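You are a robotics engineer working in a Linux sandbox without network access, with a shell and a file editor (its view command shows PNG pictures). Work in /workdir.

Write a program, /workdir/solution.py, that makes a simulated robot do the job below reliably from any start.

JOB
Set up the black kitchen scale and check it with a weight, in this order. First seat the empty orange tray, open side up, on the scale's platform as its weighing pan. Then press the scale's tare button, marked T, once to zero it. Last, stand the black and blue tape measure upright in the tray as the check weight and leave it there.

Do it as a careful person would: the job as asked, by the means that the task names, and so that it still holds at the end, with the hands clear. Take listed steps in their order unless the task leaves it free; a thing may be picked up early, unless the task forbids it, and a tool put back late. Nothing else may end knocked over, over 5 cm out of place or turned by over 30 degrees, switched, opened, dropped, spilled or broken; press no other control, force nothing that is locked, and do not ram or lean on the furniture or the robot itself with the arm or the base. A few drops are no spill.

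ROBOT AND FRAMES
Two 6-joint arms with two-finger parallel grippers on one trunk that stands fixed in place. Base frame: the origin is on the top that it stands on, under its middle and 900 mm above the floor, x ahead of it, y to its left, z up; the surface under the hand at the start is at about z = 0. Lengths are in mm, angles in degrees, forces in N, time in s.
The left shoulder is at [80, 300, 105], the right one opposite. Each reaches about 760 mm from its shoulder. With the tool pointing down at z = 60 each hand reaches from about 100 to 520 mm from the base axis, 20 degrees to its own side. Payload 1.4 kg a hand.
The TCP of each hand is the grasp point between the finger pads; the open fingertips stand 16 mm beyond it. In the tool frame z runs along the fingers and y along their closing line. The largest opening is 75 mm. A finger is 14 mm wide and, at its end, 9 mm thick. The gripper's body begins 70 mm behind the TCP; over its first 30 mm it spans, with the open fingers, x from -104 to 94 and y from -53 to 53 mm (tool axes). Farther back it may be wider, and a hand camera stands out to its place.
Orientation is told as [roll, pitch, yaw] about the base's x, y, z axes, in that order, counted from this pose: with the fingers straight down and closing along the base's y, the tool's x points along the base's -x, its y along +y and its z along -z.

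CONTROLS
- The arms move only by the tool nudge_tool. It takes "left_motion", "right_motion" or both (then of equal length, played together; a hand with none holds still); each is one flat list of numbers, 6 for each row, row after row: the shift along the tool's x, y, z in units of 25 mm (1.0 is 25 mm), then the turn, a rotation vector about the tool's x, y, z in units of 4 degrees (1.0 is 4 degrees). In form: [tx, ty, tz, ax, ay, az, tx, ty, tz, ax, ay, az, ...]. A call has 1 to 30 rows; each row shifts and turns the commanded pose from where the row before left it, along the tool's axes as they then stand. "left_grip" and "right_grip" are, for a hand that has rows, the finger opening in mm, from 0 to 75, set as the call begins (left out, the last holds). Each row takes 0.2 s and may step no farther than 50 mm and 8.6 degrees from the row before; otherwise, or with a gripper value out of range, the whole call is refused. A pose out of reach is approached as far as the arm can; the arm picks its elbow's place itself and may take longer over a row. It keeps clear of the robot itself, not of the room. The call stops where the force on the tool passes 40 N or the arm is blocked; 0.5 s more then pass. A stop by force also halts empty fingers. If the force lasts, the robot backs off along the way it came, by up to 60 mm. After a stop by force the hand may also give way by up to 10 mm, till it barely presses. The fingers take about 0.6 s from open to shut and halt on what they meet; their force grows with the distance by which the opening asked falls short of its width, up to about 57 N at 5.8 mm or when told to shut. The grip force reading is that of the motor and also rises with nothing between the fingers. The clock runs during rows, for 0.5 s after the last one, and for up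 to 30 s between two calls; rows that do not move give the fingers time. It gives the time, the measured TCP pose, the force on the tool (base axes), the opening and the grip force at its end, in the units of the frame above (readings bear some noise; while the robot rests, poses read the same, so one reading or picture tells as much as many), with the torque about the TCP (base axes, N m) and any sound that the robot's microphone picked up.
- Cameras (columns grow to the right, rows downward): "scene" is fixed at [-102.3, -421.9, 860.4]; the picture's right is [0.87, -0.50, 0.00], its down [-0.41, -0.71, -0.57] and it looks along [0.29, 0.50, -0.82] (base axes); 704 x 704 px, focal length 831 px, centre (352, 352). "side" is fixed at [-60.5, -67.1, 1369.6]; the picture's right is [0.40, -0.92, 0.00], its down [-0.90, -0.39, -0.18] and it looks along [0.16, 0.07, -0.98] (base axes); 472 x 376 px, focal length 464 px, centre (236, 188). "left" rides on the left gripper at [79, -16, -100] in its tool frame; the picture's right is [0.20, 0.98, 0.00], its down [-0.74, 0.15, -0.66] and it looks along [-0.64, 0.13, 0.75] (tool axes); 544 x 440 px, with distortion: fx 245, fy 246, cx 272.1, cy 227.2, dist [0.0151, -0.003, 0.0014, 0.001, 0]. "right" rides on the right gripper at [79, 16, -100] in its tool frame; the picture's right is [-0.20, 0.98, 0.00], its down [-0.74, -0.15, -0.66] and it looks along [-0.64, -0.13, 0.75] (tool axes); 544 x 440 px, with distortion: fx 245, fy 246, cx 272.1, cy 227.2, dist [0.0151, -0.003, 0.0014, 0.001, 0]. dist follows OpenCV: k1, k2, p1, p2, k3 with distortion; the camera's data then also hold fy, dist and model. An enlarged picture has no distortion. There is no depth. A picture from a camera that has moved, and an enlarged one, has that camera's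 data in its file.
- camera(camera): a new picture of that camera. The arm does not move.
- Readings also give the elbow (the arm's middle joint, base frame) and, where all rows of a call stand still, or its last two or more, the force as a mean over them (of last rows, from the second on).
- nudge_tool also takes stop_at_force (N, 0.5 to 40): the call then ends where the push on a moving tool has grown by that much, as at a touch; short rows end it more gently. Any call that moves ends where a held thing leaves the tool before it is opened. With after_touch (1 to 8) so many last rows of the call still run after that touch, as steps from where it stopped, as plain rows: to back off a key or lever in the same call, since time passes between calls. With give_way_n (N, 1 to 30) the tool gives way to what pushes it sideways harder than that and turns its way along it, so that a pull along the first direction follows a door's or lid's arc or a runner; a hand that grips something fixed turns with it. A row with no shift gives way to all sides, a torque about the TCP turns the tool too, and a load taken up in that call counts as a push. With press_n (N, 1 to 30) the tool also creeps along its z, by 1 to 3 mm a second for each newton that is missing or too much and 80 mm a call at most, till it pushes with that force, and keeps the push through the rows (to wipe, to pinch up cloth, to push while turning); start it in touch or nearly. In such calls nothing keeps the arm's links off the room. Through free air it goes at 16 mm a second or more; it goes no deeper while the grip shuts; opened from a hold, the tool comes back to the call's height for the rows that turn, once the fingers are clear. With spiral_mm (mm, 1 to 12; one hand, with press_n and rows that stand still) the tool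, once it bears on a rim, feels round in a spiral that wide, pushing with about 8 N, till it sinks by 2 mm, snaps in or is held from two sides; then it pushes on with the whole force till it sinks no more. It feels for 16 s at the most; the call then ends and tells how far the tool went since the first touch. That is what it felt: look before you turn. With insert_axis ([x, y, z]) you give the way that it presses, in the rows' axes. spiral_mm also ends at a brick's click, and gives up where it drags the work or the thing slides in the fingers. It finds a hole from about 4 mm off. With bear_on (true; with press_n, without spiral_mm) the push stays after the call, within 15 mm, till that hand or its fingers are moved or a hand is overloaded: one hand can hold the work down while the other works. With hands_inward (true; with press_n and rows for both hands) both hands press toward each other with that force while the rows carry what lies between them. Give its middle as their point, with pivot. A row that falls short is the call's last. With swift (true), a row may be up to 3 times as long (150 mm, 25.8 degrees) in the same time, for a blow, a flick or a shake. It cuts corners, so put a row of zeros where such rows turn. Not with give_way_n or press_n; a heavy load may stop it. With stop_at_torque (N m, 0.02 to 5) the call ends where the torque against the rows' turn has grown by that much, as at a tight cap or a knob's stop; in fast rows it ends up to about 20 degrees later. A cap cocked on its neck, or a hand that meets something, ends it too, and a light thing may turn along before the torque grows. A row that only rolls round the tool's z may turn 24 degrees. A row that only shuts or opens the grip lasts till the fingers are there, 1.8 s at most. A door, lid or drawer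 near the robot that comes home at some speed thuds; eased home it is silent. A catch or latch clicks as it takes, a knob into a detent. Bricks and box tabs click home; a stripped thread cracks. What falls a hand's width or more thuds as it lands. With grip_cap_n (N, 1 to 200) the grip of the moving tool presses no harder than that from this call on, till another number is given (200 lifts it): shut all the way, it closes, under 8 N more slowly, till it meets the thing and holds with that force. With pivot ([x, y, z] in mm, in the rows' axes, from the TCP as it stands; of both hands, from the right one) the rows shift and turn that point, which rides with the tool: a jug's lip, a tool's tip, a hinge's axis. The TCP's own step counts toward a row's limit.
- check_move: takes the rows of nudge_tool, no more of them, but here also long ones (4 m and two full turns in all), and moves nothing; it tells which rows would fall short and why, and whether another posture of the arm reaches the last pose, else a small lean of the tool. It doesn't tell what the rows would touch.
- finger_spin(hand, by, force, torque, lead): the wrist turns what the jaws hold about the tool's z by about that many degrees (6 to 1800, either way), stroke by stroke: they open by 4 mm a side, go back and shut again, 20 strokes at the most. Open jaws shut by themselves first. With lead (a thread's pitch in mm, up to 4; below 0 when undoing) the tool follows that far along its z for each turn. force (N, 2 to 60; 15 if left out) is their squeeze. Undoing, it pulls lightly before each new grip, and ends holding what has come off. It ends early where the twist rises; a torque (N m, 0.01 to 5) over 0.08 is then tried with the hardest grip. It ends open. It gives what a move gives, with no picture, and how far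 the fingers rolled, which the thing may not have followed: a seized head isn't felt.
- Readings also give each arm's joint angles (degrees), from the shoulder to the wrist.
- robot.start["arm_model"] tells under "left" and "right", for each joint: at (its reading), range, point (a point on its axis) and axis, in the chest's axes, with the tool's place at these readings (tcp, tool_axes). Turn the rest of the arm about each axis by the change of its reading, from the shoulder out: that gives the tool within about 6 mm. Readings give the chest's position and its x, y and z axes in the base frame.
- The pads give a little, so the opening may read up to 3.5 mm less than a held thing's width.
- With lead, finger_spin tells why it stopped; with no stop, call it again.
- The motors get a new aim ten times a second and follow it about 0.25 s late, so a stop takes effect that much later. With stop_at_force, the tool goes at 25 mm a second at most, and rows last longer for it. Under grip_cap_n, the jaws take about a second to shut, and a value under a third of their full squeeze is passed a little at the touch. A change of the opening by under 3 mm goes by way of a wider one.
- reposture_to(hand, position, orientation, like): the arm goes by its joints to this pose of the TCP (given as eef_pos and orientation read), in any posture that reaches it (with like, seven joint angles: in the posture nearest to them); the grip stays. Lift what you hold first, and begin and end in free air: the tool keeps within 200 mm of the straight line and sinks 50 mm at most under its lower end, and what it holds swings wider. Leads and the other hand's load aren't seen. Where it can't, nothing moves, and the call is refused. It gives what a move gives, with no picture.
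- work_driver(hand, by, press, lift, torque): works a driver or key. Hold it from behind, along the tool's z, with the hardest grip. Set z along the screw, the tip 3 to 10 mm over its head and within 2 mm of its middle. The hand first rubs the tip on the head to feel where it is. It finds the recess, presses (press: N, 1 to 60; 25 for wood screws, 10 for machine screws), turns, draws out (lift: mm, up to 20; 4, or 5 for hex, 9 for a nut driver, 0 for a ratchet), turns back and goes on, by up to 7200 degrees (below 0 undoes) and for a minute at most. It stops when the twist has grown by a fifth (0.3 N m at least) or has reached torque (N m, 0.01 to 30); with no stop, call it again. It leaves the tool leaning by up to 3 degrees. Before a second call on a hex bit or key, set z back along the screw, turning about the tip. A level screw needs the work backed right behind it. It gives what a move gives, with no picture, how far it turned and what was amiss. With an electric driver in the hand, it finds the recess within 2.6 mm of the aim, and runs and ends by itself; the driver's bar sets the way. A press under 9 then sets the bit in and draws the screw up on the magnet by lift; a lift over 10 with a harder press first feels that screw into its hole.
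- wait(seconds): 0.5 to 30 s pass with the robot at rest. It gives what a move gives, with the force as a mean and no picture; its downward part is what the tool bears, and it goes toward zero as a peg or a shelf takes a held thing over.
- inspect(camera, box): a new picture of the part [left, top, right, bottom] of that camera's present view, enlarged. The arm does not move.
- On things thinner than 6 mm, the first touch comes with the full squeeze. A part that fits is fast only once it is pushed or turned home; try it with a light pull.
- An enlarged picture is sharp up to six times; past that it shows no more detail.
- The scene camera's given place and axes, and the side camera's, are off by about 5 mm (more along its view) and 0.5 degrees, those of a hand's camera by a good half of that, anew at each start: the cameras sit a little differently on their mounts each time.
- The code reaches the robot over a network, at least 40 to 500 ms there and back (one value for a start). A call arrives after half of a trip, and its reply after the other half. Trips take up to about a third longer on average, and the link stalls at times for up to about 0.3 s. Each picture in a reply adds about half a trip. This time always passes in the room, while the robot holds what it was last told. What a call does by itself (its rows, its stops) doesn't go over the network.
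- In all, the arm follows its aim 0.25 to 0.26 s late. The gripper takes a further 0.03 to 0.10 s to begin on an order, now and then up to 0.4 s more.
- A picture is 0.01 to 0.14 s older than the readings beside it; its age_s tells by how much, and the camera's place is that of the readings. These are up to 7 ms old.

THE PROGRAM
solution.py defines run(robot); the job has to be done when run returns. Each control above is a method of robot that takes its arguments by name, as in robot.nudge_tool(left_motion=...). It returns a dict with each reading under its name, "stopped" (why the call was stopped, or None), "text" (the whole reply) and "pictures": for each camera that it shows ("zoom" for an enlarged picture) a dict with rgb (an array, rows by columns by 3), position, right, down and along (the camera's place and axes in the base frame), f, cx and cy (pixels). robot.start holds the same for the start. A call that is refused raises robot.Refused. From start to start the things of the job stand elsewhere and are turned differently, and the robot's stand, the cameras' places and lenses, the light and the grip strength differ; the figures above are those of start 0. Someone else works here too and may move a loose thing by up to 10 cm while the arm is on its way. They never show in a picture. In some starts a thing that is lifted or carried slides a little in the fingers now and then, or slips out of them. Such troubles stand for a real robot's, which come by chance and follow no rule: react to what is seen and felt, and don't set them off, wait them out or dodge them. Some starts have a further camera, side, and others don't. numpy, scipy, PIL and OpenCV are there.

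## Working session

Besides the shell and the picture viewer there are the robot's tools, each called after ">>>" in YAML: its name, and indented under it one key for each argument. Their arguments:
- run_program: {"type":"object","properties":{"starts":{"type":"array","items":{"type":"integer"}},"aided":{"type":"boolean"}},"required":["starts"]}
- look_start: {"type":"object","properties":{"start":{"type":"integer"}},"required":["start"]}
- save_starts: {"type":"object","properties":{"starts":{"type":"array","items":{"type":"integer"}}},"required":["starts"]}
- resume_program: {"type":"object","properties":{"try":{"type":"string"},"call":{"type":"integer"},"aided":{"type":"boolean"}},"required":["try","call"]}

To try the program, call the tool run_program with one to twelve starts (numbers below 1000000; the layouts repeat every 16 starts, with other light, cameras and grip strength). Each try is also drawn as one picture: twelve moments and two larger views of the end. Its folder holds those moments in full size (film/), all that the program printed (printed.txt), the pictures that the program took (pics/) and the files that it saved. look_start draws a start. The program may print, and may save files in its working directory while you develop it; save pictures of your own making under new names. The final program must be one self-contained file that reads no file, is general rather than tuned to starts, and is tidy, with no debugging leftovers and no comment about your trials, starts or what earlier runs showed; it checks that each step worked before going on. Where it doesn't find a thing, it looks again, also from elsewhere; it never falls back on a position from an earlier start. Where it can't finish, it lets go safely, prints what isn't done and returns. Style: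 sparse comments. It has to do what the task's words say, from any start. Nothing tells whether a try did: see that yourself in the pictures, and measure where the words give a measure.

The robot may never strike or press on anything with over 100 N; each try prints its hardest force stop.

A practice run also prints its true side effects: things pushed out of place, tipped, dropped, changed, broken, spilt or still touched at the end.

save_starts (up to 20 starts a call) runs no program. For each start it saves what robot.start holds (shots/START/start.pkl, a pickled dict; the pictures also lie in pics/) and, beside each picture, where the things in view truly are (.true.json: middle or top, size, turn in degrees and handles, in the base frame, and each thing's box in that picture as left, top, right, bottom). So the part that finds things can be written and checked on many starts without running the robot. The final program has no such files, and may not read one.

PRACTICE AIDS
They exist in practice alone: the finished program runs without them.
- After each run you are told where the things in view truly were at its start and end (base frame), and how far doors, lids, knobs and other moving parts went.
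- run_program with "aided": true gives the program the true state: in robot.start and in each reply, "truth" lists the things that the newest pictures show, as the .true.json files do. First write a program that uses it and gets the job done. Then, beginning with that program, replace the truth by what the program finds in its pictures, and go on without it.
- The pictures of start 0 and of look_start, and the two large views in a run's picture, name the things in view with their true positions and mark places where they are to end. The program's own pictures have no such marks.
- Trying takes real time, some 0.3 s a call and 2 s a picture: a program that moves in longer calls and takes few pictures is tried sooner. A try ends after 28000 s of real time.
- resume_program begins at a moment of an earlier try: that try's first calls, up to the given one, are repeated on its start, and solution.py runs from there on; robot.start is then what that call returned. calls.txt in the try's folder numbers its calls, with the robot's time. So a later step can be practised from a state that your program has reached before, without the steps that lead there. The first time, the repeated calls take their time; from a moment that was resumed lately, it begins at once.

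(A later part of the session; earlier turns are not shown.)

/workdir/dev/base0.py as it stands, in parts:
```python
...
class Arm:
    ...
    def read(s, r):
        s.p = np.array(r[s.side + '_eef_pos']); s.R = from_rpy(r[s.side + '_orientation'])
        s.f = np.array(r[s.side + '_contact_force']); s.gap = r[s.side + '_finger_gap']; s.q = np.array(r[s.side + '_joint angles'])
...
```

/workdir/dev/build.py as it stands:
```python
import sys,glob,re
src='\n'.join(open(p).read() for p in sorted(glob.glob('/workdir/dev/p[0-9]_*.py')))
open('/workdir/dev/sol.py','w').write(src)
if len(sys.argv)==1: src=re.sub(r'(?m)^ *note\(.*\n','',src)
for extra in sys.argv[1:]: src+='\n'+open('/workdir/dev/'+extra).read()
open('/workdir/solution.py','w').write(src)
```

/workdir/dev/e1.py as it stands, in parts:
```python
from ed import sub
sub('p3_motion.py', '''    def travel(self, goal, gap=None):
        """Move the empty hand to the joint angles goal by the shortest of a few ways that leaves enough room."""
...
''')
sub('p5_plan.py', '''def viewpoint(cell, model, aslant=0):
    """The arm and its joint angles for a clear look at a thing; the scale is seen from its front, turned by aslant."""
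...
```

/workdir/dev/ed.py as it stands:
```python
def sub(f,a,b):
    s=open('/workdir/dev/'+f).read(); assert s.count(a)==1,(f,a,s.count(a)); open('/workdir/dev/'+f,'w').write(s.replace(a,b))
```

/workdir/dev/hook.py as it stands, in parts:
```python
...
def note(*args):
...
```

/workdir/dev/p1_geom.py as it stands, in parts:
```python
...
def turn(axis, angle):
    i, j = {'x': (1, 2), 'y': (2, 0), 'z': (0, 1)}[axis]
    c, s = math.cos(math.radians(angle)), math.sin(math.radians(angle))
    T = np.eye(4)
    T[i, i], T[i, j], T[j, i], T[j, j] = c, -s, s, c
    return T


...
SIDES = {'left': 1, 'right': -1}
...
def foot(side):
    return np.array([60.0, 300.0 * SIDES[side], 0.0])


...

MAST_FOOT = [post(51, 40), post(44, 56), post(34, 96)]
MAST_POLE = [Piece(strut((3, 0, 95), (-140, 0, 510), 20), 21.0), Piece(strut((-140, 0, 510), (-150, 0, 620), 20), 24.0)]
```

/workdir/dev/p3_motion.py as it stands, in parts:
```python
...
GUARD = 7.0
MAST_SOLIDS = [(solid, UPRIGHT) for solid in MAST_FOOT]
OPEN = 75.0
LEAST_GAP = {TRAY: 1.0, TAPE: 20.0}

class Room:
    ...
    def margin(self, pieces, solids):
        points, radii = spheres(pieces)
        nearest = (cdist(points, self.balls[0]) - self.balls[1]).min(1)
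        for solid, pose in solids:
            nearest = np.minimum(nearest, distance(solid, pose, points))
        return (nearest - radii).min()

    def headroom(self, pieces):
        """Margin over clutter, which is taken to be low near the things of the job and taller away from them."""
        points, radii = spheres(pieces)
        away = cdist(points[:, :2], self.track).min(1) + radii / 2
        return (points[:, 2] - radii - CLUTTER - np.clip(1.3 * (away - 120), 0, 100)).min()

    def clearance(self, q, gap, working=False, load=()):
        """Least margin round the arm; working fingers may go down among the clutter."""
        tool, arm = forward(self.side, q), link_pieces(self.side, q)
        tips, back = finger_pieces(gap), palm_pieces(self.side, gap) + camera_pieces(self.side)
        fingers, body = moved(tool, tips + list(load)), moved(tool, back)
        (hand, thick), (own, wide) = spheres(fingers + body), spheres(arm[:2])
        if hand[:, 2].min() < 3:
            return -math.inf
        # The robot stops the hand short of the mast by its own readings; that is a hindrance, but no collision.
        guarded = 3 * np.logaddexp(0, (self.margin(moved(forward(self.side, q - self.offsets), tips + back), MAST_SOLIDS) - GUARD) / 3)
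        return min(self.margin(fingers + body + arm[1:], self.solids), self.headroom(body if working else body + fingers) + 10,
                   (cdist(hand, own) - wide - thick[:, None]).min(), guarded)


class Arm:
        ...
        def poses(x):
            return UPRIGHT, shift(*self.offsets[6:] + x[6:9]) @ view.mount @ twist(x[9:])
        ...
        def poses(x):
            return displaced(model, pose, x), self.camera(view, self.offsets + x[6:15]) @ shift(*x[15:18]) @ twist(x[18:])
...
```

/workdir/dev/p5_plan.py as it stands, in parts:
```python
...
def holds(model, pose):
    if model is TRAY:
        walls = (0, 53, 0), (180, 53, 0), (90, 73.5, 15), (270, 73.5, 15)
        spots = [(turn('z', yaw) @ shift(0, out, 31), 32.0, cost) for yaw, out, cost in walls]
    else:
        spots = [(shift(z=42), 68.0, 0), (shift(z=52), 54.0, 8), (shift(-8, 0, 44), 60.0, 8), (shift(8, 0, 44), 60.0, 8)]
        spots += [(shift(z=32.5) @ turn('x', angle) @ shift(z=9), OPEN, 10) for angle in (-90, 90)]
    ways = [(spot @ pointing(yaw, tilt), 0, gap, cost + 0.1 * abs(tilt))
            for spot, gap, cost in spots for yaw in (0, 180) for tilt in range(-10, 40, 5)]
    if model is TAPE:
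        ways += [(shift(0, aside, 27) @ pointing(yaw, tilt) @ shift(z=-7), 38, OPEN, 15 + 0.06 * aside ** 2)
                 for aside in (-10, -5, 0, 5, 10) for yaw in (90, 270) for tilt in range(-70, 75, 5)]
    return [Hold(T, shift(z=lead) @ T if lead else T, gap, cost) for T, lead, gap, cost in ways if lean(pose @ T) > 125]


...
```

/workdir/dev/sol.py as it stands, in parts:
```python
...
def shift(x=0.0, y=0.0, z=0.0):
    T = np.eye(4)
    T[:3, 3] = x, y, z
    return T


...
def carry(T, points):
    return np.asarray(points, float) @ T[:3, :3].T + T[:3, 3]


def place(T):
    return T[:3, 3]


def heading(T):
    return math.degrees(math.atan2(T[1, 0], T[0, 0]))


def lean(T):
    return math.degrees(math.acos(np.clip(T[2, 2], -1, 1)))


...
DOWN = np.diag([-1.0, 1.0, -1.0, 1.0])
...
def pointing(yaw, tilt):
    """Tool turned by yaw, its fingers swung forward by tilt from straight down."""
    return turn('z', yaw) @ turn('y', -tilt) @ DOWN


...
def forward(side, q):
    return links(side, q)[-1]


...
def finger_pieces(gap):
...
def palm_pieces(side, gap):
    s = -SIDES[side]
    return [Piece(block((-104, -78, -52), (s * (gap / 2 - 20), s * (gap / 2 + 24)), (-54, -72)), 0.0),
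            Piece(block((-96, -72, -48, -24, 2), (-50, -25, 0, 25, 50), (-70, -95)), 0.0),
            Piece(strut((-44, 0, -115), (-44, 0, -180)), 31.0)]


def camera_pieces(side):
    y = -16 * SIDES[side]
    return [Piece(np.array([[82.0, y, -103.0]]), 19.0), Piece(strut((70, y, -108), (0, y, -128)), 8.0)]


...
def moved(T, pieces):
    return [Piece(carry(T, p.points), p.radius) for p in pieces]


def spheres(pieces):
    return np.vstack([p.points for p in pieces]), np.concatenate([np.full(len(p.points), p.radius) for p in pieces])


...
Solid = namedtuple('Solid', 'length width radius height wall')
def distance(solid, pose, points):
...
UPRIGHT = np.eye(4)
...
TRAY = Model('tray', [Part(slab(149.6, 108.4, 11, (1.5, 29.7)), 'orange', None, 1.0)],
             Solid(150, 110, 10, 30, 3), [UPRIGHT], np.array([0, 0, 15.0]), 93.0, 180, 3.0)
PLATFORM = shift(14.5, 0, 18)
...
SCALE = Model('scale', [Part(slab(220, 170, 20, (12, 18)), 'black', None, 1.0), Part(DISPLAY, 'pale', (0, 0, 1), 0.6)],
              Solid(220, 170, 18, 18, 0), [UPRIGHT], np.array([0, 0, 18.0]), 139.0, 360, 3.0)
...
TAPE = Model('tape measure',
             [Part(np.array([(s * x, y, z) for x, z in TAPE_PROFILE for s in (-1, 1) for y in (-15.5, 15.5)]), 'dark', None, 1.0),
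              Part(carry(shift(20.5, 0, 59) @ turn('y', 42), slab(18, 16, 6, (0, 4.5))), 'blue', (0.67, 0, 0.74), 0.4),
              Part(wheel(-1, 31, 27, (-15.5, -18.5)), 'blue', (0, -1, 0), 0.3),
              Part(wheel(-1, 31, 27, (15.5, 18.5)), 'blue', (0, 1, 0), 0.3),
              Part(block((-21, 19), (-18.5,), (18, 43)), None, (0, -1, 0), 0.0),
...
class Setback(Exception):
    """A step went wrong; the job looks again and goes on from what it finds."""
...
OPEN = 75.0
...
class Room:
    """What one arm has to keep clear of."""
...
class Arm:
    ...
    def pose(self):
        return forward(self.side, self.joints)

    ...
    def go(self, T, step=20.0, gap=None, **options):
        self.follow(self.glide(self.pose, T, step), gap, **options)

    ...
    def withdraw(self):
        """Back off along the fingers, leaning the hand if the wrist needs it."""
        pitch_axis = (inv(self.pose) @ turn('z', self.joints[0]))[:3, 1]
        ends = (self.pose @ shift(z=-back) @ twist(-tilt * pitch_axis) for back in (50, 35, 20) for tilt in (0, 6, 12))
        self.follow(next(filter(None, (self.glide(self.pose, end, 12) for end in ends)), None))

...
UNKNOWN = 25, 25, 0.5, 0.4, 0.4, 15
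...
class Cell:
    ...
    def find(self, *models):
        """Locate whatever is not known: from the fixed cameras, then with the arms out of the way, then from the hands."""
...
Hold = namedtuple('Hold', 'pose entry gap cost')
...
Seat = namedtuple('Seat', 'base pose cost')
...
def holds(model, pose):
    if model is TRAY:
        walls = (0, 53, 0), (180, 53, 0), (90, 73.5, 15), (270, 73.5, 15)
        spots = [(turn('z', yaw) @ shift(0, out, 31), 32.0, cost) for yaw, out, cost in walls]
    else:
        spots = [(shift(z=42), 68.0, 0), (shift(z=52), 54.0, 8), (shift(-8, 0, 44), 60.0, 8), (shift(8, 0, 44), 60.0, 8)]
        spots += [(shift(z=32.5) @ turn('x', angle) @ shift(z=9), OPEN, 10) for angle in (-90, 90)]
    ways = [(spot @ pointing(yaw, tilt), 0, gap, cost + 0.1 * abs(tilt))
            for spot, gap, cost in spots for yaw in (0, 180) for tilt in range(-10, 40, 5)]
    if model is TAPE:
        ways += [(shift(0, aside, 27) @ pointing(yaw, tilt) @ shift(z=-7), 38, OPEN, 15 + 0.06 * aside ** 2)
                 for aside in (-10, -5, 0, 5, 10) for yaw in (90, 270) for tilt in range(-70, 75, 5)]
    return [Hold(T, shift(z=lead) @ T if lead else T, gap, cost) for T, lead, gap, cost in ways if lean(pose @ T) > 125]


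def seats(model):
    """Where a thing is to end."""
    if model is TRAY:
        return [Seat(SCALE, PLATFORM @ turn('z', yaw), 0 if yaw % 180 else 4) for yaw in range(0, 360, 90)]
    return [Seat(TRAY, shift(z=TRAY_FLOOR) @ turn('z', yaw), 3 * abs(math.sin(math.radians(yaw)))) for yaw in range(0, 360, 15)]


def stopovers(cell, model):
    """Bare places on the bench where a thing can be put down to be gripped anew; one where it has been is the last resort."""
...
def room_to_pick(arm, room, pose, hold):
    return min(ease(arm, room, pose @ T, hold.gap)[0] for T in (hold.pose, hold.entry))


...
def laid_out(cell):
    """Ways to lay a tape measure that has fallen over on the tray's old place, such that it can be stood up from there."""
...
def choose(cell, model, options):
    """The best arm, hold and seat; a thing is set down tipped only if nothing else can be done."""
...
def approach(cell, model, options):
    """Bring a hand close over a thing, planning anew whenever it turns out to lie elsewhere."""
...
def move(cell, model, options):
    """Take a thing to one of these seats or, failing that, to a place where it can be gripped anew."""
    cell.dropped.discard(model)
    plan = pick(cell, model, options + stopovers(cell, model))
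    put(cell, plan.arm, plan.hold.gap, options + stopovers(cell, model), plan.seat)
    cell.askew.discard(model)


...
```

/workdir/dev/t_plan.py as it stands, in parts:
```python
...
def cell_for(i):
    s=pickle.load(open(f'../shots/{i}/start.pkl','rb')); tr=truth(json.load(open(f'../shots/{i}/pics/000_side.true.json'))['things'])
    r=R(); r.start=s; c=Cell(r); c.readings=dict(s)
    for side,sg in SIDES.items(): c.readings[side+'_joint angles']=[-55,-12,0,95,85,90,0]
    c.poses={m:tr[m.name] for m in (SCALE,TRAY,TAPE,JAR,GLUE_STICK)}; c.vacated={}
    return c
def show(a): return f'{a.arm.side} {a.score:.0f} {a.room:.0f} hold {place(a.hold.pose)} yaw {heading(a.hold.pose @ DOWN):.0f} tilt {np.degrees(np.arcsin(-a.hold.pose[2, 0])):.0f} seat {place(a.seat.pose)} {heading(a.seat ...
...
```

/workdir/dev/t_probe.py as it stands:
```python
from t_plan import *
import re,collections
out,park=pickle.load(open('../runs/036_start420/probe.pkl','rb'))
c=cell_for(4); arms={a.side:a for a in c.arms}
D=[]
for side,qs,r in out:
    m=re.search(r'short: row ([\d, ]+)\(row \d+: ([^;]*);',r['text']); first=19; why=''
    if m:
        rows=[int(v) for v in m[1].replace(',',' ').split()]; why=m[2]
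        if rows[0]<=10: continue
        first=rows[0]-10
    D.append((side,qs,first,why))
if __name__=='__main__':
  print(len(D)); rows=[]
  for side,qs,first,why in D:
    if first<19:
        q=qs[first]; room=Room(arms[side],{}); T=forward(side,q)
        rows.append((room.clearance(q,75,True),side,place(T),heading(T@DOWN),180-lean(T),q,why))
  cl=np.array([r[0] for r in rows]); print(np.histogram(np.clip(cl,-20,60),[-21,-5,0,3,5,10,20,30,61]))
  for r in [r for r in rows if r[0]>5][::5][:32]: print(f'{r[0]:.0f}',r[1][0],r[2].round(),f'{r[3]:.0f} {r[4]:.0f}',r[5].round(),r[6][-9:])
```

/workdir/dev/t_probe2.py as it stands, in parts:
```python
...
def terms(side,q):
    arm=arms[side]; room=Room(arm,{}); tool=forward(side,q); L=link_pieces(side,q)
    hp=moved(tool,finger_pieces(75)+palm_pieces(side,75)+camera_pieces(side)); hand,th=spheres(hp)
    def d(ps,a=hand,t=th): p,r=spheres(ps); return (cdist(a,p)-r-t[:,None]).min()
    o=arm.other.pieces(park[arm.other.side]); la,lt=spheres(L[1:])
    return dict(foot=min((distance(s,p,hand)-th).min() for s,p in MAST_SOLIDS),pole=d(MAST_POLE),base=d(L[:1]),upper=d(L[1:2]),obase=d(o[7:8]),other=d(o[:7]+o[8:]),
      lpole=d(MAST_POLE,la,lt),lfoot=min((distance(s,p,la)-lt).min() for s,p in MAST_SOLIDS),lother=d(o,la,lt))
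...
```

```bash
cd /workdir/dev; cat > t_probe3.py <<'E'
from t_probe2 import *
def pts(side,q):
    p,r=spheres(moved(forward(side,q),finger_pieces(75)+palm_pieces(side,75)[:2]+camera_pieces(side)[:1])); return p
ok=np.vstack([pts(s,q) for s,qs,f,w in D for q in qs[:f]])
bad=[(s,qs[f],qs[f-1]) for s,qs,f,w in D if f<19 and min(terms(s,qs[f]).values())>10]
print(len(bad))
im=np.full((500,1400,3),255,np.uint8)
# lowest point of the hand known to be free, per column
H=np.full((45,70),999.); ij=((ok[:,:2]+(150,350))//10).astype(int); keep=((ij>=0)&(ij<(45,70))).all(1)
np.minimum.at(H,tuple(ij[keep].T),ok[keep,2])
col=cv2.applyColorMap(np.clip(H/120*255,0,255).astype(np.uint8),cv2.COLORMAP_JET); col[H>900]=255
im=cv2.resize(col[::-1,::-1],(1120,720),interpolation=cv2.INTER_NEAREST)
def px(p): return int((350-p[1])*1.6),int((300-p[0])*1.6)
for s,q,_ in bad:
    T=forward(s,q); tips=carry(T,[(0,-42,16),(0,42,16)]); cv2.line(im,px(tips[0]),px(tips[1]),(255,255,255),1)
    for t in tips: cv2.putText(im,f'{t[2]:.0f}',px(t),0,0.35,(255,255,255),1)
for p in ((0,0),(60,300),(60,-300)): cv2.circle(im,px(p),int(48*1.6),(0,0,0),2)
cv2.imwrite('../tmp/carve.png',im)
E
python3 t_probe3.py
```

```text
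90
```

View /workdir/tmp/carve.png

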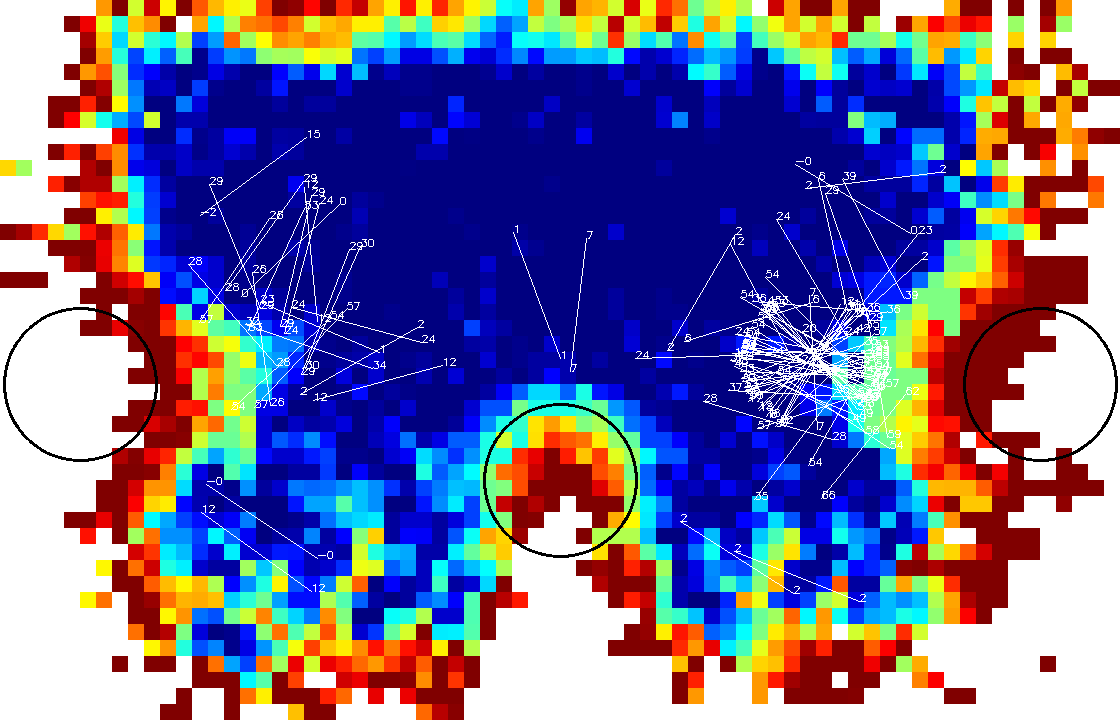

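```bash
cd /workdir/dev; cat > t_probe4.py <<'E'
from t_probe2 import *
from scipy.optimize import differential_evolution
def hand(side,q):
    p,r=spheres(moved(forward(side,q),finger_pieces(75)+palm_pieces(side,75)+camera_pieces(side))); p=p.copy(); p[:,1]=np.abs(p[:,1]); return p,r
T=[(s,qs,f,terms(s,qs[f]) if f<19 else None) for s,qs,f,w in D]
ok=[hand(s,qs[f-1]) for s,qs,f,t in T]; badT=[(s,qs[f],t) for s,qs,f,t in T if t]
other=np.array([min(t['foot']-8,t['pole']-8,t['upper']-3,t['lpole']-8,t['other']-8) for s,q,t in badT])
bad=[hand(s,q) for s,q,t in badT]
OKp=np.array([p for p,r in ok]);Bp=np.array([p for p,r in bad]);R=ok[0][1]
def dist(x,P): return (distance(Solid(x[0],x[1],x[2],x[3],0),shift(x[4],300),P.reshape(-1,3)).reshape(len(P),-1)-R).min(1)-7
def cost(x): return np.clip(-dist(x,OKp),0,10).sum()+2*np.clip(np.minimum(dist(x,Bp),other),0,10).sum()
r=differential_evolution(cost,[(50,140),(150,260),(0,25),(20,80),(45,75)],seed=0,maxiter=25,popsize=8,polish=False);print(r.x,r.fun)
for x in (r.x,(80,210,0,50,60),(76,204,0,52,60)):
    a=dist(x,OKp);b=np.minimum(dist(x,Bp),other);print(x,'ok',np.percentile(a,[0,1,3,10]).round(1),'bad',np.sort(b)[-14:].round(1))
b=np.minimum(dist(r.x,Bp),other)
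for i in np.argsort(-b)[:8]:
    s,q,t=badT[i];P=forward(s,q);print(s[0],place(P).round(),f'{heading(P@DOWN):.0f} {180-lean(P):.0f}',q.round(),{k:round(v) for k,v in t.items() if v<35})
E
time python3 t_probe4.py
```

```text
[ 74.4 225.1  24.   51.1  59.8] 584.4649810141664
[ 74.4 225.1  24.   51.1  59.8] ok [-9.3 -6.1 -3.   0.5] bad [ 6.7  7.   7.3  7.8  7.9  7.9  7.9  8.   8.1  8.1 10.7 11.  12.4 15. ]
(80, 210, 0, 50, 60) ok [-11.1  -6.6  -4.    1.4] bad [ 7.8  8.   8.1  8.2  9.   9.  10.1 10.7 10.7 11.  11.1 11.8 12.6 12.6]
(76, 204, 0, 52, 60) ok [-8.6 -7.2 -1.7  1.6] bad [ 7.6  8.   8.   8.1  9.3  9.9 10.1 10.7 11.  12.  12.6 13.5 13.8 14.6]
l [190. 196.  22.] -146 16 [ -40.  -34.  152.   53.  -13. -104.] {'base': 21, 'upper': 27}
l [ 63. 114.  28.] -165 10 [-93. -16. 139.  53.  -9. -72.] {'foot': 21, 'pole': 24, 'lpole': 25}
r [ -43. -233.   93.] 55 10 [141. -34. 135.  79. -10. -85.] {'base': 8, 'upper': 14}
l [-29. 218.  99.] -44 10 [-130.  -35.  134.   81.   10.   86.] {'base': 8, 'upper': 14}
r [  82. -171.   92.] 164 14 [ 90. -42. 139.  72.   7.  72.] {'base': 5, 'upper': 11}
l [-47. 191.  28.] -36 10 [-129.  -25.  145.   60.   10.   94.] {'base': 29, 'upper': 35}
r [  94. -175.   95.] 152 21 [ 69. -40. 137.  75.  19.  81.] {'base': 5, 'upper': 11}
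r [  73. -155.   82.] -37 0 [  68.  -33.  138.   75.   -0. -105.] {'base': 8, 'upper': 14}
real	0m14.571s
user	0m23.177s
sys	0m3.102s
```

```bash
cd /workdir/dev; python3 - <<'E'
from ed import sub
sub('p3_motion.py', "MAST_SOLIDS = [(solid, UPRIGHT) for solid in MAST_FOOT]\n", "MAST_SOLIDS = [(solid, UPRIGHT) for solid in MAST_FOOT]\nGUARDED = MAST_SOLIDS + [(ARM_MOUNT, shift(*foot(side))) for side in SIDES]\n")
sub('p1_geom.py', "MAST_FOOT = [", "ARM_MOUNT = Solid(76, 204, 0, 52, 0)\nMAST_FOOT = [")
sub('p3_motion.py', """        # The robot stops the hand short of the mast by its own readings; that is a hindrance, but no collision.
        guarded = 3 * np.logaddexp(0, (self.margin(moved(forward(self.side, q - self.offsets), tips + back), MAST_SOLIDS) - GUARD) / 3)
        return min(self.margin(fingers + body + arm[1:], self.solids), self.headroom(body if working else body + fingers) + 10,
                   (cdist(hand, own) - wide - thick[:, None]).min(), guarded)
""", """        folded = (cdist(hand, own) - wide - thick[:, None]).min()
        # The robot stops the hand short of its body by its own readings; that is a hindrance, but no collision.
        guarded = min(self.margin(moved(forward(self.side, q - self.offsets), tips + back), GUARDED), folded) - GUARD
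        return min(self.margin(fingers + body + arm[1:], self.solids), self.headroom(body if working else body + fingers) + 10,
                   folded, 3 * np.logaddexp(0, guarded / 3))
""")
E
python3 build.py hook.py; (python3 t_plan.py | cut -d'|' -f1,3,4 | sed 's/  */ /g' > ../tmp/plans_new.txt &) ; cat > t_420.py <<'E'
from t_plan import *
for x,y,yaw,k in ((73,-155,-12,1),(73,-155,-12,2),(73,-155,168,1),(73,-155,60,1),(60,-165,100,2)):
    c=cell_for(4); c.vacated[TRAY]=c.poses[TRAY]; c.vacated[TAPE]=c.poses[TAPE]; c.poses[TRAY]=c.poses[SCALE]@PLATFORM@turn('z',-90)
    P=turn('z',yaw)@TAPE.stances[k]; c.poses[TAPE]=shift(x-carry(P,TAPE.middle)[0],y-carry(P,TAPE.middle)[1])@P; t0=time.time()
    try: print(x,y,yaw,k,f'{lean(P):.0f}',show(choose(c,TAPE,seats(TAPE)+laid_out(c)+stopovers(c,TAPE))),f'{time.time()-t0:.0f}s')
    except Setback as e: print(x,y,yaw,k,e)
E
OMP_NUM_THREADS=1 python3 t_420.py; sleep 30; cat ../tmp/plans_new.txt; head -c 900 exp5.py
```

```text
73 -155 -12 1 90 right -64 0 hold [ 0.   9.  32.5] yaw -170 tilt -0 seat [190. 141.  17.] 0 90 48s
73 -155 -12 2 90 left 3 9 hold [-0.  -6.1 30.5] yaw -90 tilt -60 seat [162.3  93.   17. ] -60 90 42s
73 -155 168 1 90 left 3 9 hold [ 0.   6.1 30.5] yaw 90 tilt -60 seat [162.3  93.   17. ] 120 90 45s
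73 -155 60 1 90 right 7 10 hold [ 0.   9.  32.5] yaw -5 tilt -0 seat [206.  136.7  17. ] -30 90 32s
60 -165 100 2 90 left -34 1 hold [ 0.  -9.  32.5] yaw -160 tilt 0 seat [206.  136.7  17. ] 150 90 40s
0 | left 32 24 hold [ 0. 0. 42.] yaw 180 tilt 35 seat [0. 0. 3.] -105 0 | view l -0 15 press r 0 25 11.9s
1 | right 31 25 hold [ 0. 0. 42.] yaw 180 tilt 35 seat [0. 0. 3.] -75 0 | view l -0 15 press r 0 25 11.8s
2 | right 25 25 hold [ 0. 0. 52.] yaw 0 tilt 35 seat [0. 0. 3.] 120 0 | view l -0 15 press r 0 25 19.5s
3 | left 35 25 hold [ 0. 0. 42.] yaw 0 tilt 25 seat [0. 0. 3.] 75 0 | view l -0 15 press r 0 25 14.4s
4 | left 11 12 hold [ 0. 0. 52.] yaw 0 tilt 25 seat [0. 0. 3.] 0 0 | view l 0 10 press r 0 25 10.8s
5 | left 17 11 hold [ 0. 0. 42.] yaw 0 tilt 25 seat [0. 0. 3.] 75 0 | view l -0 15 press r 0 25 13.0s
6 | left 29 21 hold [ 0. 0. 42.] yaw 0 tilt 25 seat [0. 0. 3.] 75 0 | view l -0 15 press r 0 25 13.5s
7 | right 36 25 hold [ 0. 0. 42.] yaw 0 tilt 15 seat [0. 0. 3.] -75 0 | view r -0 10 press r 0 25 15.5s
8 | left 27 20 hold [ 0. 0. 42.] yaw 0 tilt 35 seat [0. 0. 3.] 75 0 | view l -0 15 press r 0 25 16.9s
9 | right 10 25 hold [ 0. 0. 42.] yaw 0 tilt -5 seat [240. 59. 0.] -30 0 | view l -0 15 press r 0 25 12.7s
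10 | left 34 25 hold [ 0. 0. 42.] yaw 180 tilt 35 seat [0. 0. 3.] -105 0 | view l -0 15 press r 0 25 7.9s
11 | left 10 16 hold [ 0. 9. 32.7] yaw -90 tilt 35 seat [0. 0. 3.] 180 0 | view l -0 10 press l 0 25 11.0s
12 | left 29 21 hold [ 0. 0. 42.] yaw 0 tilt 25 seat [0. 0. 3.] 105 0 | view l -0 10 press l 0 25 9.2s
13 | left 32 23 hold [ 0. 0. 42.] yaw 0 tilt 25 seat [0. 0. 3.] 75 0 | view l -0 15 press r 0 25 11.1s
14 | right 15 17 hold [ 0. 0. 52.] yaw 0 tilt 35 seat [0. 0. 3.] 135 0 | view l 0 15 press r 0 25 12.9s
15 | left 25 18 hold [ 0. 0. 42.] yaw 0 tilt 30 seat [0. 0. 3.] 75 0 | view l -0 15 press r 0 25 14.4s

import os
_EXP = {}
def _mode(cell):
    if 'mode' not in _EXP:
        k = int(cell.robot.start['pictures']['scene']['rgb'].sum())
        _EXP['rng'] = np.random.default_rng(k)
        _EXP['mode'] = dict(m.split(':') for m in open('/workdir/tmp/modes.txt').read().split()).get(os.getcwd().split('start')[-1], '')
        note('MODE', _EXP['mode'], os.getcwd())
    return _EXP['mode']
def _once(cell, m):
    if m in _mode(cell) and m not in _EXP:
        _EXP[m] = 1
        return True
def _corrupt(cell, model, d):
    a = _EXP['rng'].uniform(0, 6.28)
    cell.poses[model] = displaced(model, cell.poses[model], np.array([d * np.cos(a), d * np.sin(a), 0, 0, 0, _EXP['rng'].uniform(-25, 25)]))
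    note('DROP corrupt', model, place(cell.poses[model]), heading(cell.poses[model]))
_nudge = Arm.nudge
def _dropper(self, rows, gap=None, **options):
    if self.held is TRAY:
        _EXP['n'] = _E
```

```bash
cd /workdir/dev; python3 - <<'E'
from ed import sub
sub('p3_motion.py', "GUARDED = MAST_SOLIDS + [(ARM_MOUNT, shift(*foot(side))) for side in SIDES]\n", "MOUNT_SOLIDS = [(ARM_MOUNT, shift(*foot(side))) for side in SIDES]\n")
sub('p3_motion.py', """        guarded = min(self.margin(moved(forward(self.side, q - self.offsets), tips + back), GUARDED), folded) - GUARD
""", """        read = moved(forward(self.side, q - self.offsets), tips + back)
        guarded = min(self.margin(read, MAST_SOLIDS) - GUARD, 2.5 * (min(self.margin(read, MOUNT_SOLIDS), folded) - GUARD))
""")
sub('p5_plan.py', "for tilt in range(-70, 75, 5)]", "for tilt in range(-90, 95, 5)]")
E
python3 build.py hook.py
(OMP_NUM_THREADS=1 python3 t_plan.py | cut -d'|' -f1,3 | sed 's/  */ /g' | tr '\n' ';' > ../tmp/plans_new.txt &) ; sed -i 's/^for x,y,yaw,k in .*/for x,y,yaw,k in [(73,-155,y,1) for y in range(-12,330,45)]:/' t_420.py;  OMP_NUM_THREADS=1 python3 t_420.py; cat ../tmp/plans_new.txt
```

```text
73 -155 -12 1 90 right -134 0 hold [ 0.   9.  32.5] yaw -170 tilt -0 seat [190. 141.  17.] 0 90 53s
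73 -155 33 1 90 left -89 0 hold [ 0.   9.  32.5] yaw -10 tilt -0 seat [217.7 125.   17. ] -60 90 53s
73 -155 78 1 90 left 24 22 hold [ 0.   9.  32.5] yaw 155 tilt -0 seat [162.3 125.   17. ] 60 90 62s
73 -155 123 1 90 right 5 9 hold [ 0.   9.  32.5] yaw -5 tilt -0 seat [206.  136.7  17. ] -30 90 56s
73 -155 168 1 90 left 22 23 hold [ 0.  11.1 30.5] yaw 90 tilt -60 seat [162.3  93.   17. ] 120 90 71s
73 -155 213 1 90 left -81 0 hold [ 0.   9.  32.5] yaw -170 tilt -0 seat [162.3  93.   17. ] 120 90 66s
73 -155 258 1 90 left 21 22 hold [ 0.   9.  32.5] yaw 25 tilt 0 seat [206.  136.7  17. ] -30 90 63s
73 -155 303 1 90 right 2 8 hold [ 0.   9.  32.5] yaw -175 tilt -0 seat [190. 141.  17.] 0 90 95s
0 | left 35 25 hold [ 0. 0. 42.] yaw 180 tilt 25 seat [0. 0. 3.] -105 0 ;1 | right 31 25 hold [ 0. 0. 42.] yaw 180 tilt 35 seat [0. 0. 3.] -75 0 ;2 | right 25 25 hold [ 0. 0. 52.] yaw 0 tilt 35 seat [0. 0. 3.] 120 0 ;3 | left 35 25 hold [ 0. 0. 42.] yaw 0 tilt 25 seat [0. 0. 3.] 75 0 ;4 | left 24 23 hold [-8. 0. 44.] yaw 0 tilt 20 seat [0. 0. 3.] 105 0 ;5 | left 17 11 hold [ 0. 0. 42.] yaw 0 tilt 25 seat [0. 0. 3.] 75 0 ;6 | left 29 21 hold [ 0. 0. 42.] yaw 0 tilt 25 seat [0. 0. 3.] 75 0 ;7 | right 36 25 hold [ 0. 0. 42.] yaw 0 tilt 15 seat [0. 0. 3.] -75 0 ;8 | left 27 20 hold [ 0. 0. 42.] yaw 0 tilt 35 seat [0. 0. 3.] 75 0 ;9 | right 10 25 hold [ 0. 0. 42.] yaw 0 tilt -5 seat [240. 59. 0.] -30 0 ;10 | left 35 25 hold [ 0. 0. 42.] yaw 180 tilt 25 seat [0. 0. 3.] -105 0 ;11 | left 10 16 hold [ 0. 9. 32.7] yaw -90 tilt 35 seat [0. 0. 3.] 180 0 ;12 | left 31 22 hold [ 0. 0. 42.] yaw 0 tilt 30 seat [0. 0. 3.] 105 0 ;13 | left 32 23 hold [ 0. 0. 42.] yaw 0 tilt 25 seat [0. 0. 3.] 75 0 ;14 | right 15 17 hold [ 0. 0. 52.] yaw 0 tilt 35 seat [0. 0. 3.] 135 0 ;15 | left 25 18 hold [ 0. 0.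 42.] yaw 0 tilt 30 seat [0. 0. 3.] 75 0 ;
```

```bash
cd /workdir/dev; python3 - <<'E'
from ed import sub
sub('p5_plan.py', """shift(z=-7), 38, OPEN, 15 + 0.06 * aside ** 2)""", """shift(z=-7), 38 if abs(tilt) < 75 else 18, OPEN, 15 + 0.06 * aside ** 2)""")
E
cat > exp8.py <<'E'
import os
_EXP = {}
_advance = advance
def advance(cell):
    if cell.tared and not _EXP:
        _EXP['done'] = 1
        cell.find(TAPE)
        x, y, yaw = map(float, dict(m.split(':') for m in open('/workdir/tmp/modes.txt').read().split())[os.getcwd().split('start')[-1]].split(','))
        options = []
        for k, a in ((1, yaw), (2, yaw + 180)):
            P = turn('z', a) @ TAPE.stances[k]
            options.append(Seat(None, shift(x - carry(P, TAPE.middle)[0], y - carry(P, TAPE.middle)[1]) @ P, -200))
        note('DROP lay', x, y, yaw)
        move(cell, TAPE, options)
        note('DROP laid', place(cell.poses[TAPE]), lean(cell.poses[TAPE]))
        return False
    return _advance(cell)
E
python3 build.py hook.py exp8.py
sed -i 's/^for x,y,yaw,k in .*/for x,y,yaw,k in [(73,-155,int(y),1) for y in sys.argv[1:]]:/' t_420.py; (OMP_NUM_THREADS=1 python3 t_420.py -12 33 > ../tmp/a.txt &) ; OMP_NUM_THREADS=1 python3 t_420.py 213 303; sleep 20; cat ../tmp/a.txt; python3 -c "
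from sol import *
for k in (1,2): print(k,(turn('z',-12)@TAPE.stances[k])[:3,2].round(2))"; awk 'length>140' sol.py | grep -v 'note(' | cut -c1-60
```

```text
73 -155 213 1 90 right -34 1 hold [ 0. 17. 27.] yaw -90 tilt 90 seat [162.3 125.   17. ] 60 90 104s
73 -155 303 1 90 right 2 8 hold [ 0.   9.  32.5] yaw -175 tilt -0 seat [190. 141.  17.] 0 90 82s
73 -155 -12 1 90 right -134 0 hold [ 0.   9.  32.5] yaw -170 tilt -0 seat [190. 141.  17.] 0 90 107s
73 -155 33 1 90 right -85 0 hold [ 0. 12. 27.] yaw 90 tilt -90 seat [162.3 125.   17. ] 60 90 78s
1 [-0.21 -0.98  0.  ]
2 [0.21 0.98 0.  ]
```

```bash
cd /workdir/dev; cat > t_421.py <<'E'
from t_probe2 import *
for yaw in (-12,33):
    c=cell_for(4); c.poses[TRAY]=c.poses[SCALE]@PLATFORM@turn('z',-90)
    P=turn('z',yaw)@TAPE.stances[1]; pose=c.poses[TAPE]=shift(73-carry(P,TAPE.middle)[0],-155-carry(P,TAPE.middle)[1])@P
    for arm in c.arms:
        room=Room(arm,c.poses,TAPE); res=[]
        for aside in (-10,-5,0,5,10):
          for y in (90,270):
            for tilt in range(-130,135,5):
                T=shift(0,aside,27)@pointing(y,tilt)@shift(z=-7)
                if abs(tilt)<75 or lean(pose@T)<125: continue
                res.append((room_to_pick(arm,room,pose,Hold(T,shift(z=18)@T,OPEN,0)),aside,y,tilt))
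        res.sort(reverse=True); print(yaw,arm.side,[(round(r[0],1),*r[1:]) for r in res[:4]])
E
python3 t_421.py
```

```text
-12 left [(np.float64(12.8), 10, 270, 125), (np.float64(11.6), 5, 270, 125), (np.float64(9.1), 0, 270, 125), (np.float64(8.9), 10, 270, 120)]
-12 right [(np.float64(0.6), 10, 90, -100), (np.float64(0.4), 5, 90, -105), (np.float64(0.4), 0, 90, -105), (np.float64(0.2), 5, 90, -100)]
33 left [(np.float64(-1.1), 5, 270, 110), (np.float64(-1.7), 10, 270, 110), (np.float64(-1.9), 0, 270, 110), (np.float64(-9.8), 0, 270, 125)]
33 right [(np.float64(0.0), 10, 90, -95), (np.float64(0.0), 5, 90, -95), (np.float64(0.0), 0, 90, -95), (np.float64(0.0), 5, 90, -90)]
```

```bash
cd /workdir/dev; python3 - <<'E'
from ed import sub
sub('p5_plan.py', """        ways += [(shift(0, aside, 27) @ pointing(yaw, tilt) @ shift(z=-7), 38 if abs(tilt) < 75 else 18, OPEN, 15 + 0.06 * aside ** 2)
                 for aside in (-10, -5, 0, 5, 10) for yaw in (90, 270) for tilt in range(-90, 95, 5)]
""", """        tilts = [(tilt, 38, 15) for tilt in range(-70, 75, 5)] + [(s * tilt, 20, 30) for s in (-1, 1) for tilt in range(85, 135, 10)]
        ways += [(shift(0, aside, 27) @ pointing(yaw, tilt) @ shift(z=-7), lead, OPEN, cost + 0.06 * aside ** 2)
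                 for aside in (-10, -5, 0, 5, 10) for yaw in (90, 270) for tilt, lead, cost in tilts]
""")
E
cat > exp9.py <<'E'
_EXP = {}
_pick = pick
def pick(cell, model, options):
    if model is TAPE and not _EXP:
        _EXP['done'] = 1
        plan = approach(cell, model, options)
        arm, pose = plan.arm, cell.poses[model]
        T = pose @ plan.hold.pose
        side = pose[:3, 1] * np.sign(pose[1, 1])
        arm.go(shift(z=10) @ arm.pose, 10, gap=0)
        arm.go(shift(*36 * side) @ arm.pose, 10)
        arm.go(shift(*36 * side + (0, 0, 22)) @ T, 8)
        arm.go(shift(*-8 * side + (0, 0, 22)) @ T, 4)
        arm.withdraw()
        cell.failed_grips.clear()
        cell.vacated[TAPE], cell.spreads[TAPE] = pose, UNKNOWN
        note('DROP toppled')
        raise Setback('toppled on purpose')
    return _pick(cell, model, options)
E
python3 build.py hook.py exp9.py
```

```text
(no output)
```

>>> run_program:
  starts: [429,438,426]
  aided: true

```text
start 429: the program ran to its end; ended at 197 s after 84 calls; force stops 0; side effects: none; picture: runs/037_start429/film.png
truly, at the start (base frame, mm): printed tray middle [240.0, 109.0, 15.0], turned 0.0 degrees; kitchen scale pan top [498.0, 70.0, 18.0], turned -90.0 degrees; kitchen scale tare button middle [394.0, 15.0, 19.0], slid to -0.0 (shut 0.0, open 2.0); tape measure middle [81.0, -111.0, 33.0], turned 0.0 degrees; dryer heat dial middle [432.0, 300.0, 57.0], turned to 0.0 degrees (shut 0.0, open 180.0); failed print middle [370.0, 303.0, 9.0], turned -90.0 degrees; printed knob middle [350.0, -175.0, 13.0], turned 132.0 degrees; printed block middle [450.0, -250.0, 18.0], turned -90.0 degrees; printed cup middle [450.0, -150.0, 38.0], turned -90.0 degrees; scorched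 coaster middle [350.0, 215.0, 3.0], turned -82.0 degrees; dryer start button middle [435.0, 430.0, 53.0], slid to -0.0 (shut 0.0, open 2.0); glass cleaner bottle middle [480.0, -370.0, 112.0], turned 110.0 degrees; printed cube middle [270.0, -185.0, 10.0], turned 95.0 degrees; sponge middle [510.0, 198.0, 16.0]; cleaning cloth middle [298.0, -322.0, 1.0]; glue stick cap middle [230.0, 230.0, 79.0], turned -90.0 degrees
truly, at the end (base frame, mm): printed tray middle [500.0, 72.0, 33.0], turned -90.0 degrees; kitchen scale pan top [498.0, 70.0, 18.0], turned -90.0 degrees; kitchen scale tare button middle [394.0, 15.0, 19.0], slid to -0.0 (shut 0.0, open 2.0); tape measure middle [500.0, 73.0, 55.0], turned 90.0 degrees; pair of laser goggles middle [299.0, 414.0, 25.0], turned -86.0 degrees; plywood coaster middle [225.0, 530.0, 3.0], turned -87.0 degrees; clip lever middle [201.0, 287.0, 10.0], turned to -0.0 degrees (shut 0.0, open 35.0); cleaning cloth middle [298.0, -322.0, 1.0]; engraver mains cord middle [322.0, 611.0, 21.0]; binder clip middle [201.0, 284.0, 5.0], turned 10.0 degrees; glue stick cap middle [230.0, 230.0, 79.0], turned -90.0 degrees; clip lever middle [387.0, 499.0, 10.0], turned to -0.0 degrees (shut 0.0, open 35.0); binder clip middle [384.0, 497.0, 5.0], turned -60.0 degrees; glue stick middle [230.0, 230.0, 39.0], turned -90.0 degrees; dryer start button middle [435.0, 430.0, 53.0], slid to -0.0 (shut 0.0, open 2.0); failed print middle [370.0, 303.0, 9.0], turned -90.0 degrees
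truly, parts that move: kitchen scale tare button slides from 0 (shut) to 2 (open) mm: -0 at the start, -0 to -0 on the way, -0 at the end; dryer heat dial turns from 0 (shut) to 180 (open) degrees: 0 at the start, 0 to 0 on the way, 0 at the end; dryer start button slides from 0 (shut) to 2 (open) mm: -0 at the start, -0 to -0 on the way, -0 at the end; glass cleaner bottle trigger turns from 0 (shut) to 20 (open) degrees: -0 at the start, -0 to -0 on the way, -0 at the end; clip lever turns from 0 (shut) to 35 (open) degrees: -0 at the start, -0 to -0 on the way, -0 at the end; clip lever turns from 0 (shut) to 35 (open) degrees: -0 at the start, -0 to -0 on the way, -0 at the end; clip lever turns from 0 (shut) to 35 (open) degrees: -0 at the start, -0 to -0 on the way, -0 at the end; dryer lid turns from 0 (shut) to 100 (open) degrees: -0 at the start, -0 to -0 on the way, -0 at the end
Setback: toppled on purpose.
Done.

start 438: the program ran to its end; ended at 244 s after 104 calls; force stops 0; side effects: none; picture: runs/037_start438/film.png
truly, at the start (base frame, mm): printed tray middle [240.0, 109.0, 15.0], turned 0.0 degrees; kitchen scale pan top [498.0, 70.0, 18.0], turned -90.0 degrees; kitchen scale tare button middle [394.0, 15.0, 19.0], slid to -0.0 (shut 0.0, open 2.0); tape measure middle [71.0, -109.0, 33.0], turned -177.0 degrees; dryer heat dial middle [432.0, 300.0, 57.0], turned to 0.0 degrees (shut 0.0, open 180.0); failed print middle [370.0, 303.0, 9.0], turned -90.0 degrees; printed knob middle [350.0, -175.0, 13.0], turned 132.0 degrees; printed block middle [450.0, -250.0, 18.0], turned -90.0 degrees; printed cup middle [450.0, -150.0, 38.0], turned -90.0 degrees; dryer start button middle [435.0, 430.0, 53.0], slid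 to -0.0 (shut 0.0, open 2.0); scorched coaster middle [350.0, 215.0, 3.0], turned -82.0 degrees; printed cube middle [270.0, -185.0, 10.0], turned 95.0 degrees; glass cleaner bottle middle [480.0, -370.0, 112.0], turned 110.0 degrees; lid middle [460.0, -50.0, 94.0], turned -90.0 degrees; glue stick cap middle [230.0, 230.0, 79.0], turned -90.0 degrees; cleaning cloth middle [298.0, -322.0, 1.0]
truly, at the end (base frame, mm): printed tray middle [495.0, 69.0, 33.0], turned -90.0 degrees; kitchen scale pan top [498.0, 70.0, 18.0], turned -90.0 degrees; kitchen scale tare button middle [394.0, 15.0, 19.0], slid to -0.0 (shut 0.0, open 2.0); tape measure middle [493.0, 72.0, 55.0], turned -89.0 degrees; pair of laser goggles middle [299.0, 414.0, 25.0], turned -86.0 degrees; plywood coaster middle [225.0, 530.0, 3.0], turned -87.0 degrees; engraver mains cord middle [322.0, 611.0, 21.0]; clip lever middle [201.0, 287.0, 10.0], turned to -0.0 degrees (shut 0.0, open 35.0); binder clip middle [201.0, 284.0, 5.0], turned 10.0 degrees; engraver power switch middle [237.0, 705.0, 52.0], turned to -12.0 degrees (shut -12.0, open 12.0); glue stick cap middle [230.0, 230.0, 79.0], turned -90.0 degrees; clip lever middle [387.0, 499.0, 10.0], turned to -0.0 degrees (shut 0.0, open 35.0); cleaning cloth middle [298.0, -322.0, 1.0]; binder clip middle [384.0, 497.0, 5.0], turned -60.0 degrees; glue stick middle [230.0, 230.0, 39.0], turned -90.0 degrees; dryer start button middle [435.0, 430.0, 53.0], slid to -0.0 (shut 0.0, open 2.0)
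truly, parts that move: kitchen scale tare button slides from 0 (shut) to 2 (open) mm: -0 at the start, -0 to -0 on the way, -0 at the end; dryer heat dial turns from 0 (shut) to 180 (open) degrees: 0 at the start, 0 to 0 on the way, 0 at the end; dryer start button slides from 0 (shut) to 2 (open) mm: -0 at the start, -0 to -0 on the way, -0 at the end; glass cleaner bottle trigger turns from 0 (shut) to 20 (open) degrees: -0 at the start, -0 to -0 on the way, -0 at the end; clip lever turns from 0 (shut) to 35 (open) degrees: -0 at the start, -0 to -0 on the way, -0 at the end; engraver power switch turns from -12 (shut) to 12 (open) degrees: -12 at the start, -12 to -12 on the way, -12 at the end; clip lever turns from 0 (shut) to 35 (open) degrees: -0 at the start, -0 to -0 on the way, -0 at the end; clip lever turns from 0 (shut) to 35 (open) degrees: -0 at the start, -0 to -0 on the way, -0 at the end
Setback: toppled on purpose.
Setback: the tape measure slipped out of the fingers.
Done.

start 426: the program ran to its end; ended at 310 s after 125 calls; force stops 0; side effects: none; picture: runs/037_start426/film.png
truly, at the start (base frame, mm): printed tray middle [240.0, 109.0, 15.0], turned 0.0 degrees; kitchen scale pan top [498.0, 70.0, 18.0], turned -90.0 degrees; kitchen scale tare button middle [394.0, 15.0, 19.0], slid to -0.0 (shut 0.0, open 2.0); tape measure middle [82.0, -119.0, 33.0], turned 27.0 degrees; dryer heat dial middle [432.0, 300.0, 57.0], turned to 0.0 degrees (shut 0.0, open 180.0); failed print middle [370.0, 303.0, 9.0], turned -90.0 degrees; printed knob middle [350.0, -175.0, 13.0], turned 132.0 degrees; printed block middle [450.0, -250.0, 18.0], turned -90.0 degrees; printed cup middle [450.0, -150.0, 38.0], turned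 -90.0 degrees; scorched coaster middle [350.0, 215.0, 3.0], turned -82.0 degrees; dryer start button middle [435.0, 430.0, 53.0], slid to -0.0 (shut 0.0, open 2.0); glass cleaner bottle middle [480.0, -370.0, 112.0], turned 110.0 degrees; printed cube middle [270.0, -185.0, 10.0], turned 95.0 degrees; sponge middle [510.0, 198.0, 16.0]; spool dryer middle [559.0, 360.0, 46.0], turned -90.0 degrees; glue stick cap middle [230.0, 230.0, 79.0], turned -90.0 degrees
truly, at the end (base frame, mm): printed tray middle [500.0, 71.0, 33.0], turned -91.0 degrees; kitchen scale pan top [498.0, 70.0, 18.0], turned -90.0 degrees; kitchen scale tare button middle [394.0, 15.0, 19.0], slid to -0.0 (shut 0.0, open 2.0); tape measure middle [501.0, 74.0, 55.0], turned 164.0 degrees; pair of laser goggles middle [299.0, 414.0, 25.0], turned -86.0 degrees; plywood coaster middle [225.0, 530.0, 3.0], turned -87.0 degrees; clip lever middle [201.0, 287.0, 10.0], turned to -0.0 degrees (shut 0.0, open 35.0); glue stick cap middle [230.0, 230.0, 79.0], turned -90.0 degrees; binder clip middle [201.0, 284.0, 5.0], turned 10.0 degrees; engraver mains cord middle [322.0, 611.0, 21.0]; cleaning cloth middle [298.0, -322.0, 1.0]; clip lever middle [387.0, 499.0, 10.0], turned to -0.0 degrees (shut 0.0, open 35.0); glue stick middle [230.0, 230.0, 39.0], turned -90.0 degrees; dryer start button middle [435.0, 430.0, 53.0], slid to -0.0 (shut 0.0, open 2.0); glass cleaner bottle trigger middle [490.0, -399.0, 180.0], turned to -0.0 degrees (shut 0.0, open 20.0); failed print middle [370.0, 303.0, 9.0], turned -90.0 degrees
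truly, parts that move: kitchen scale tare button slides from 0 (shut) to 2 (open) mm: -0 at the start, -0 to -0 on the way, -0 at the end; dryer heat dial turns from 0 (shut) to 180 (open) degrees: 0 at the start, 0 to 0 on the way, 0 at the end; dryer start button slides from 0 (shut) to 2 (open) mm: -0 at the start, -0 to -0 on the way, -0 at the end; glass cleaner bottle trigger turns from 0 (shut) to 20 (open) degrees: -0 at the start, -0 to -0 on the way, -0 at the end; clip lever turns from 0 (shut) to 35 (open) degrees: -0 at the start, -0 to -0 on the way, -0 at the end; clip lever turns from 0 (shut) to 35 (open) degrees: -0 at the start, -0 to -0 on the way, -0 at the end; clip lever turns from 0 (shut) to 35 (open) degrees: -0 at the start, -0 to -0 on the way, -0 at the end; dryer lid turns from 0 (shut) to 100 (open) degrees: -0 at the start, -0 to -0 on the way, -0 at the end
Setback: toppled on purpose.
Done.
```

```bash
cd /workdir/dev; for s in 429 438 426; do echo == $s; sed -n '/DROP toppled/,$p' ../runs/037_start$s/notes.txt | awk '/ true /{if(!t){t=1; sub(/.*measure/,"true tape"); print}; next} /plan|gripped|SETB|! [^N]|reach/{print}' | cut -c1-125; done
```

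```text
== 429
[54] SETBACK toppled on purpose
true tape [80, -144, 33] 0 1
[57] plan left tape measure -2.95 9.73 hold [ 0.  -7.  33.3] yaw -90 tilt 25 gap 75.0 seat [0. 0. 3.] 180 0
[67] gripped 71.10 [-0.3 -4.8 34.1]
== 438
[57] SETBACK toppled on purpose
true tape [74, -141, 33] -176 1
[59] plan right tape measure -1.10 23.00 hold [ 0.  0. 52.] yaw 180 tilt -5 gap 54.0 seat [239.7 110.3   0. ] 0 0
[69] gripped 31.60 [-0.6  0.4 52.5]
[71] ! stopped in row 1 (right hand): the held thing left the tool; the commanded pose is now the measured one []
[71] SETBACK the tape measure slipped out of the fingers
[78] plan left tape measure 1.65 9.77 hold [-0.   2.  33.3] yaw 90 tilt 25 gap 75.0 seat [0. 0. 3.] 0 0
[86] gripped 71.20 [-0.2  1.6 33.3]
== 426
[66] SETBACK toppled on purpose
true tape [96, -147, 33] 27 1
[68] plan right tape measure 1.50 25.00 hold [ 8.  0. 44.] yaw 0 tilt -5 gap 60.0 seat [238.  110.4  -0. ] 180 0
[77] gripped 31.60 [ 8.6  2.5 44.1]
[91] plan left tape measure 34.60 25.00 hold [ 0.  0. 42.] yaw 180 tilt 25 gap 68.0 seat [0. 0. 3.] -105 0
[101] gripped 31.70 [ 0.7 -1.4 43.5]
```

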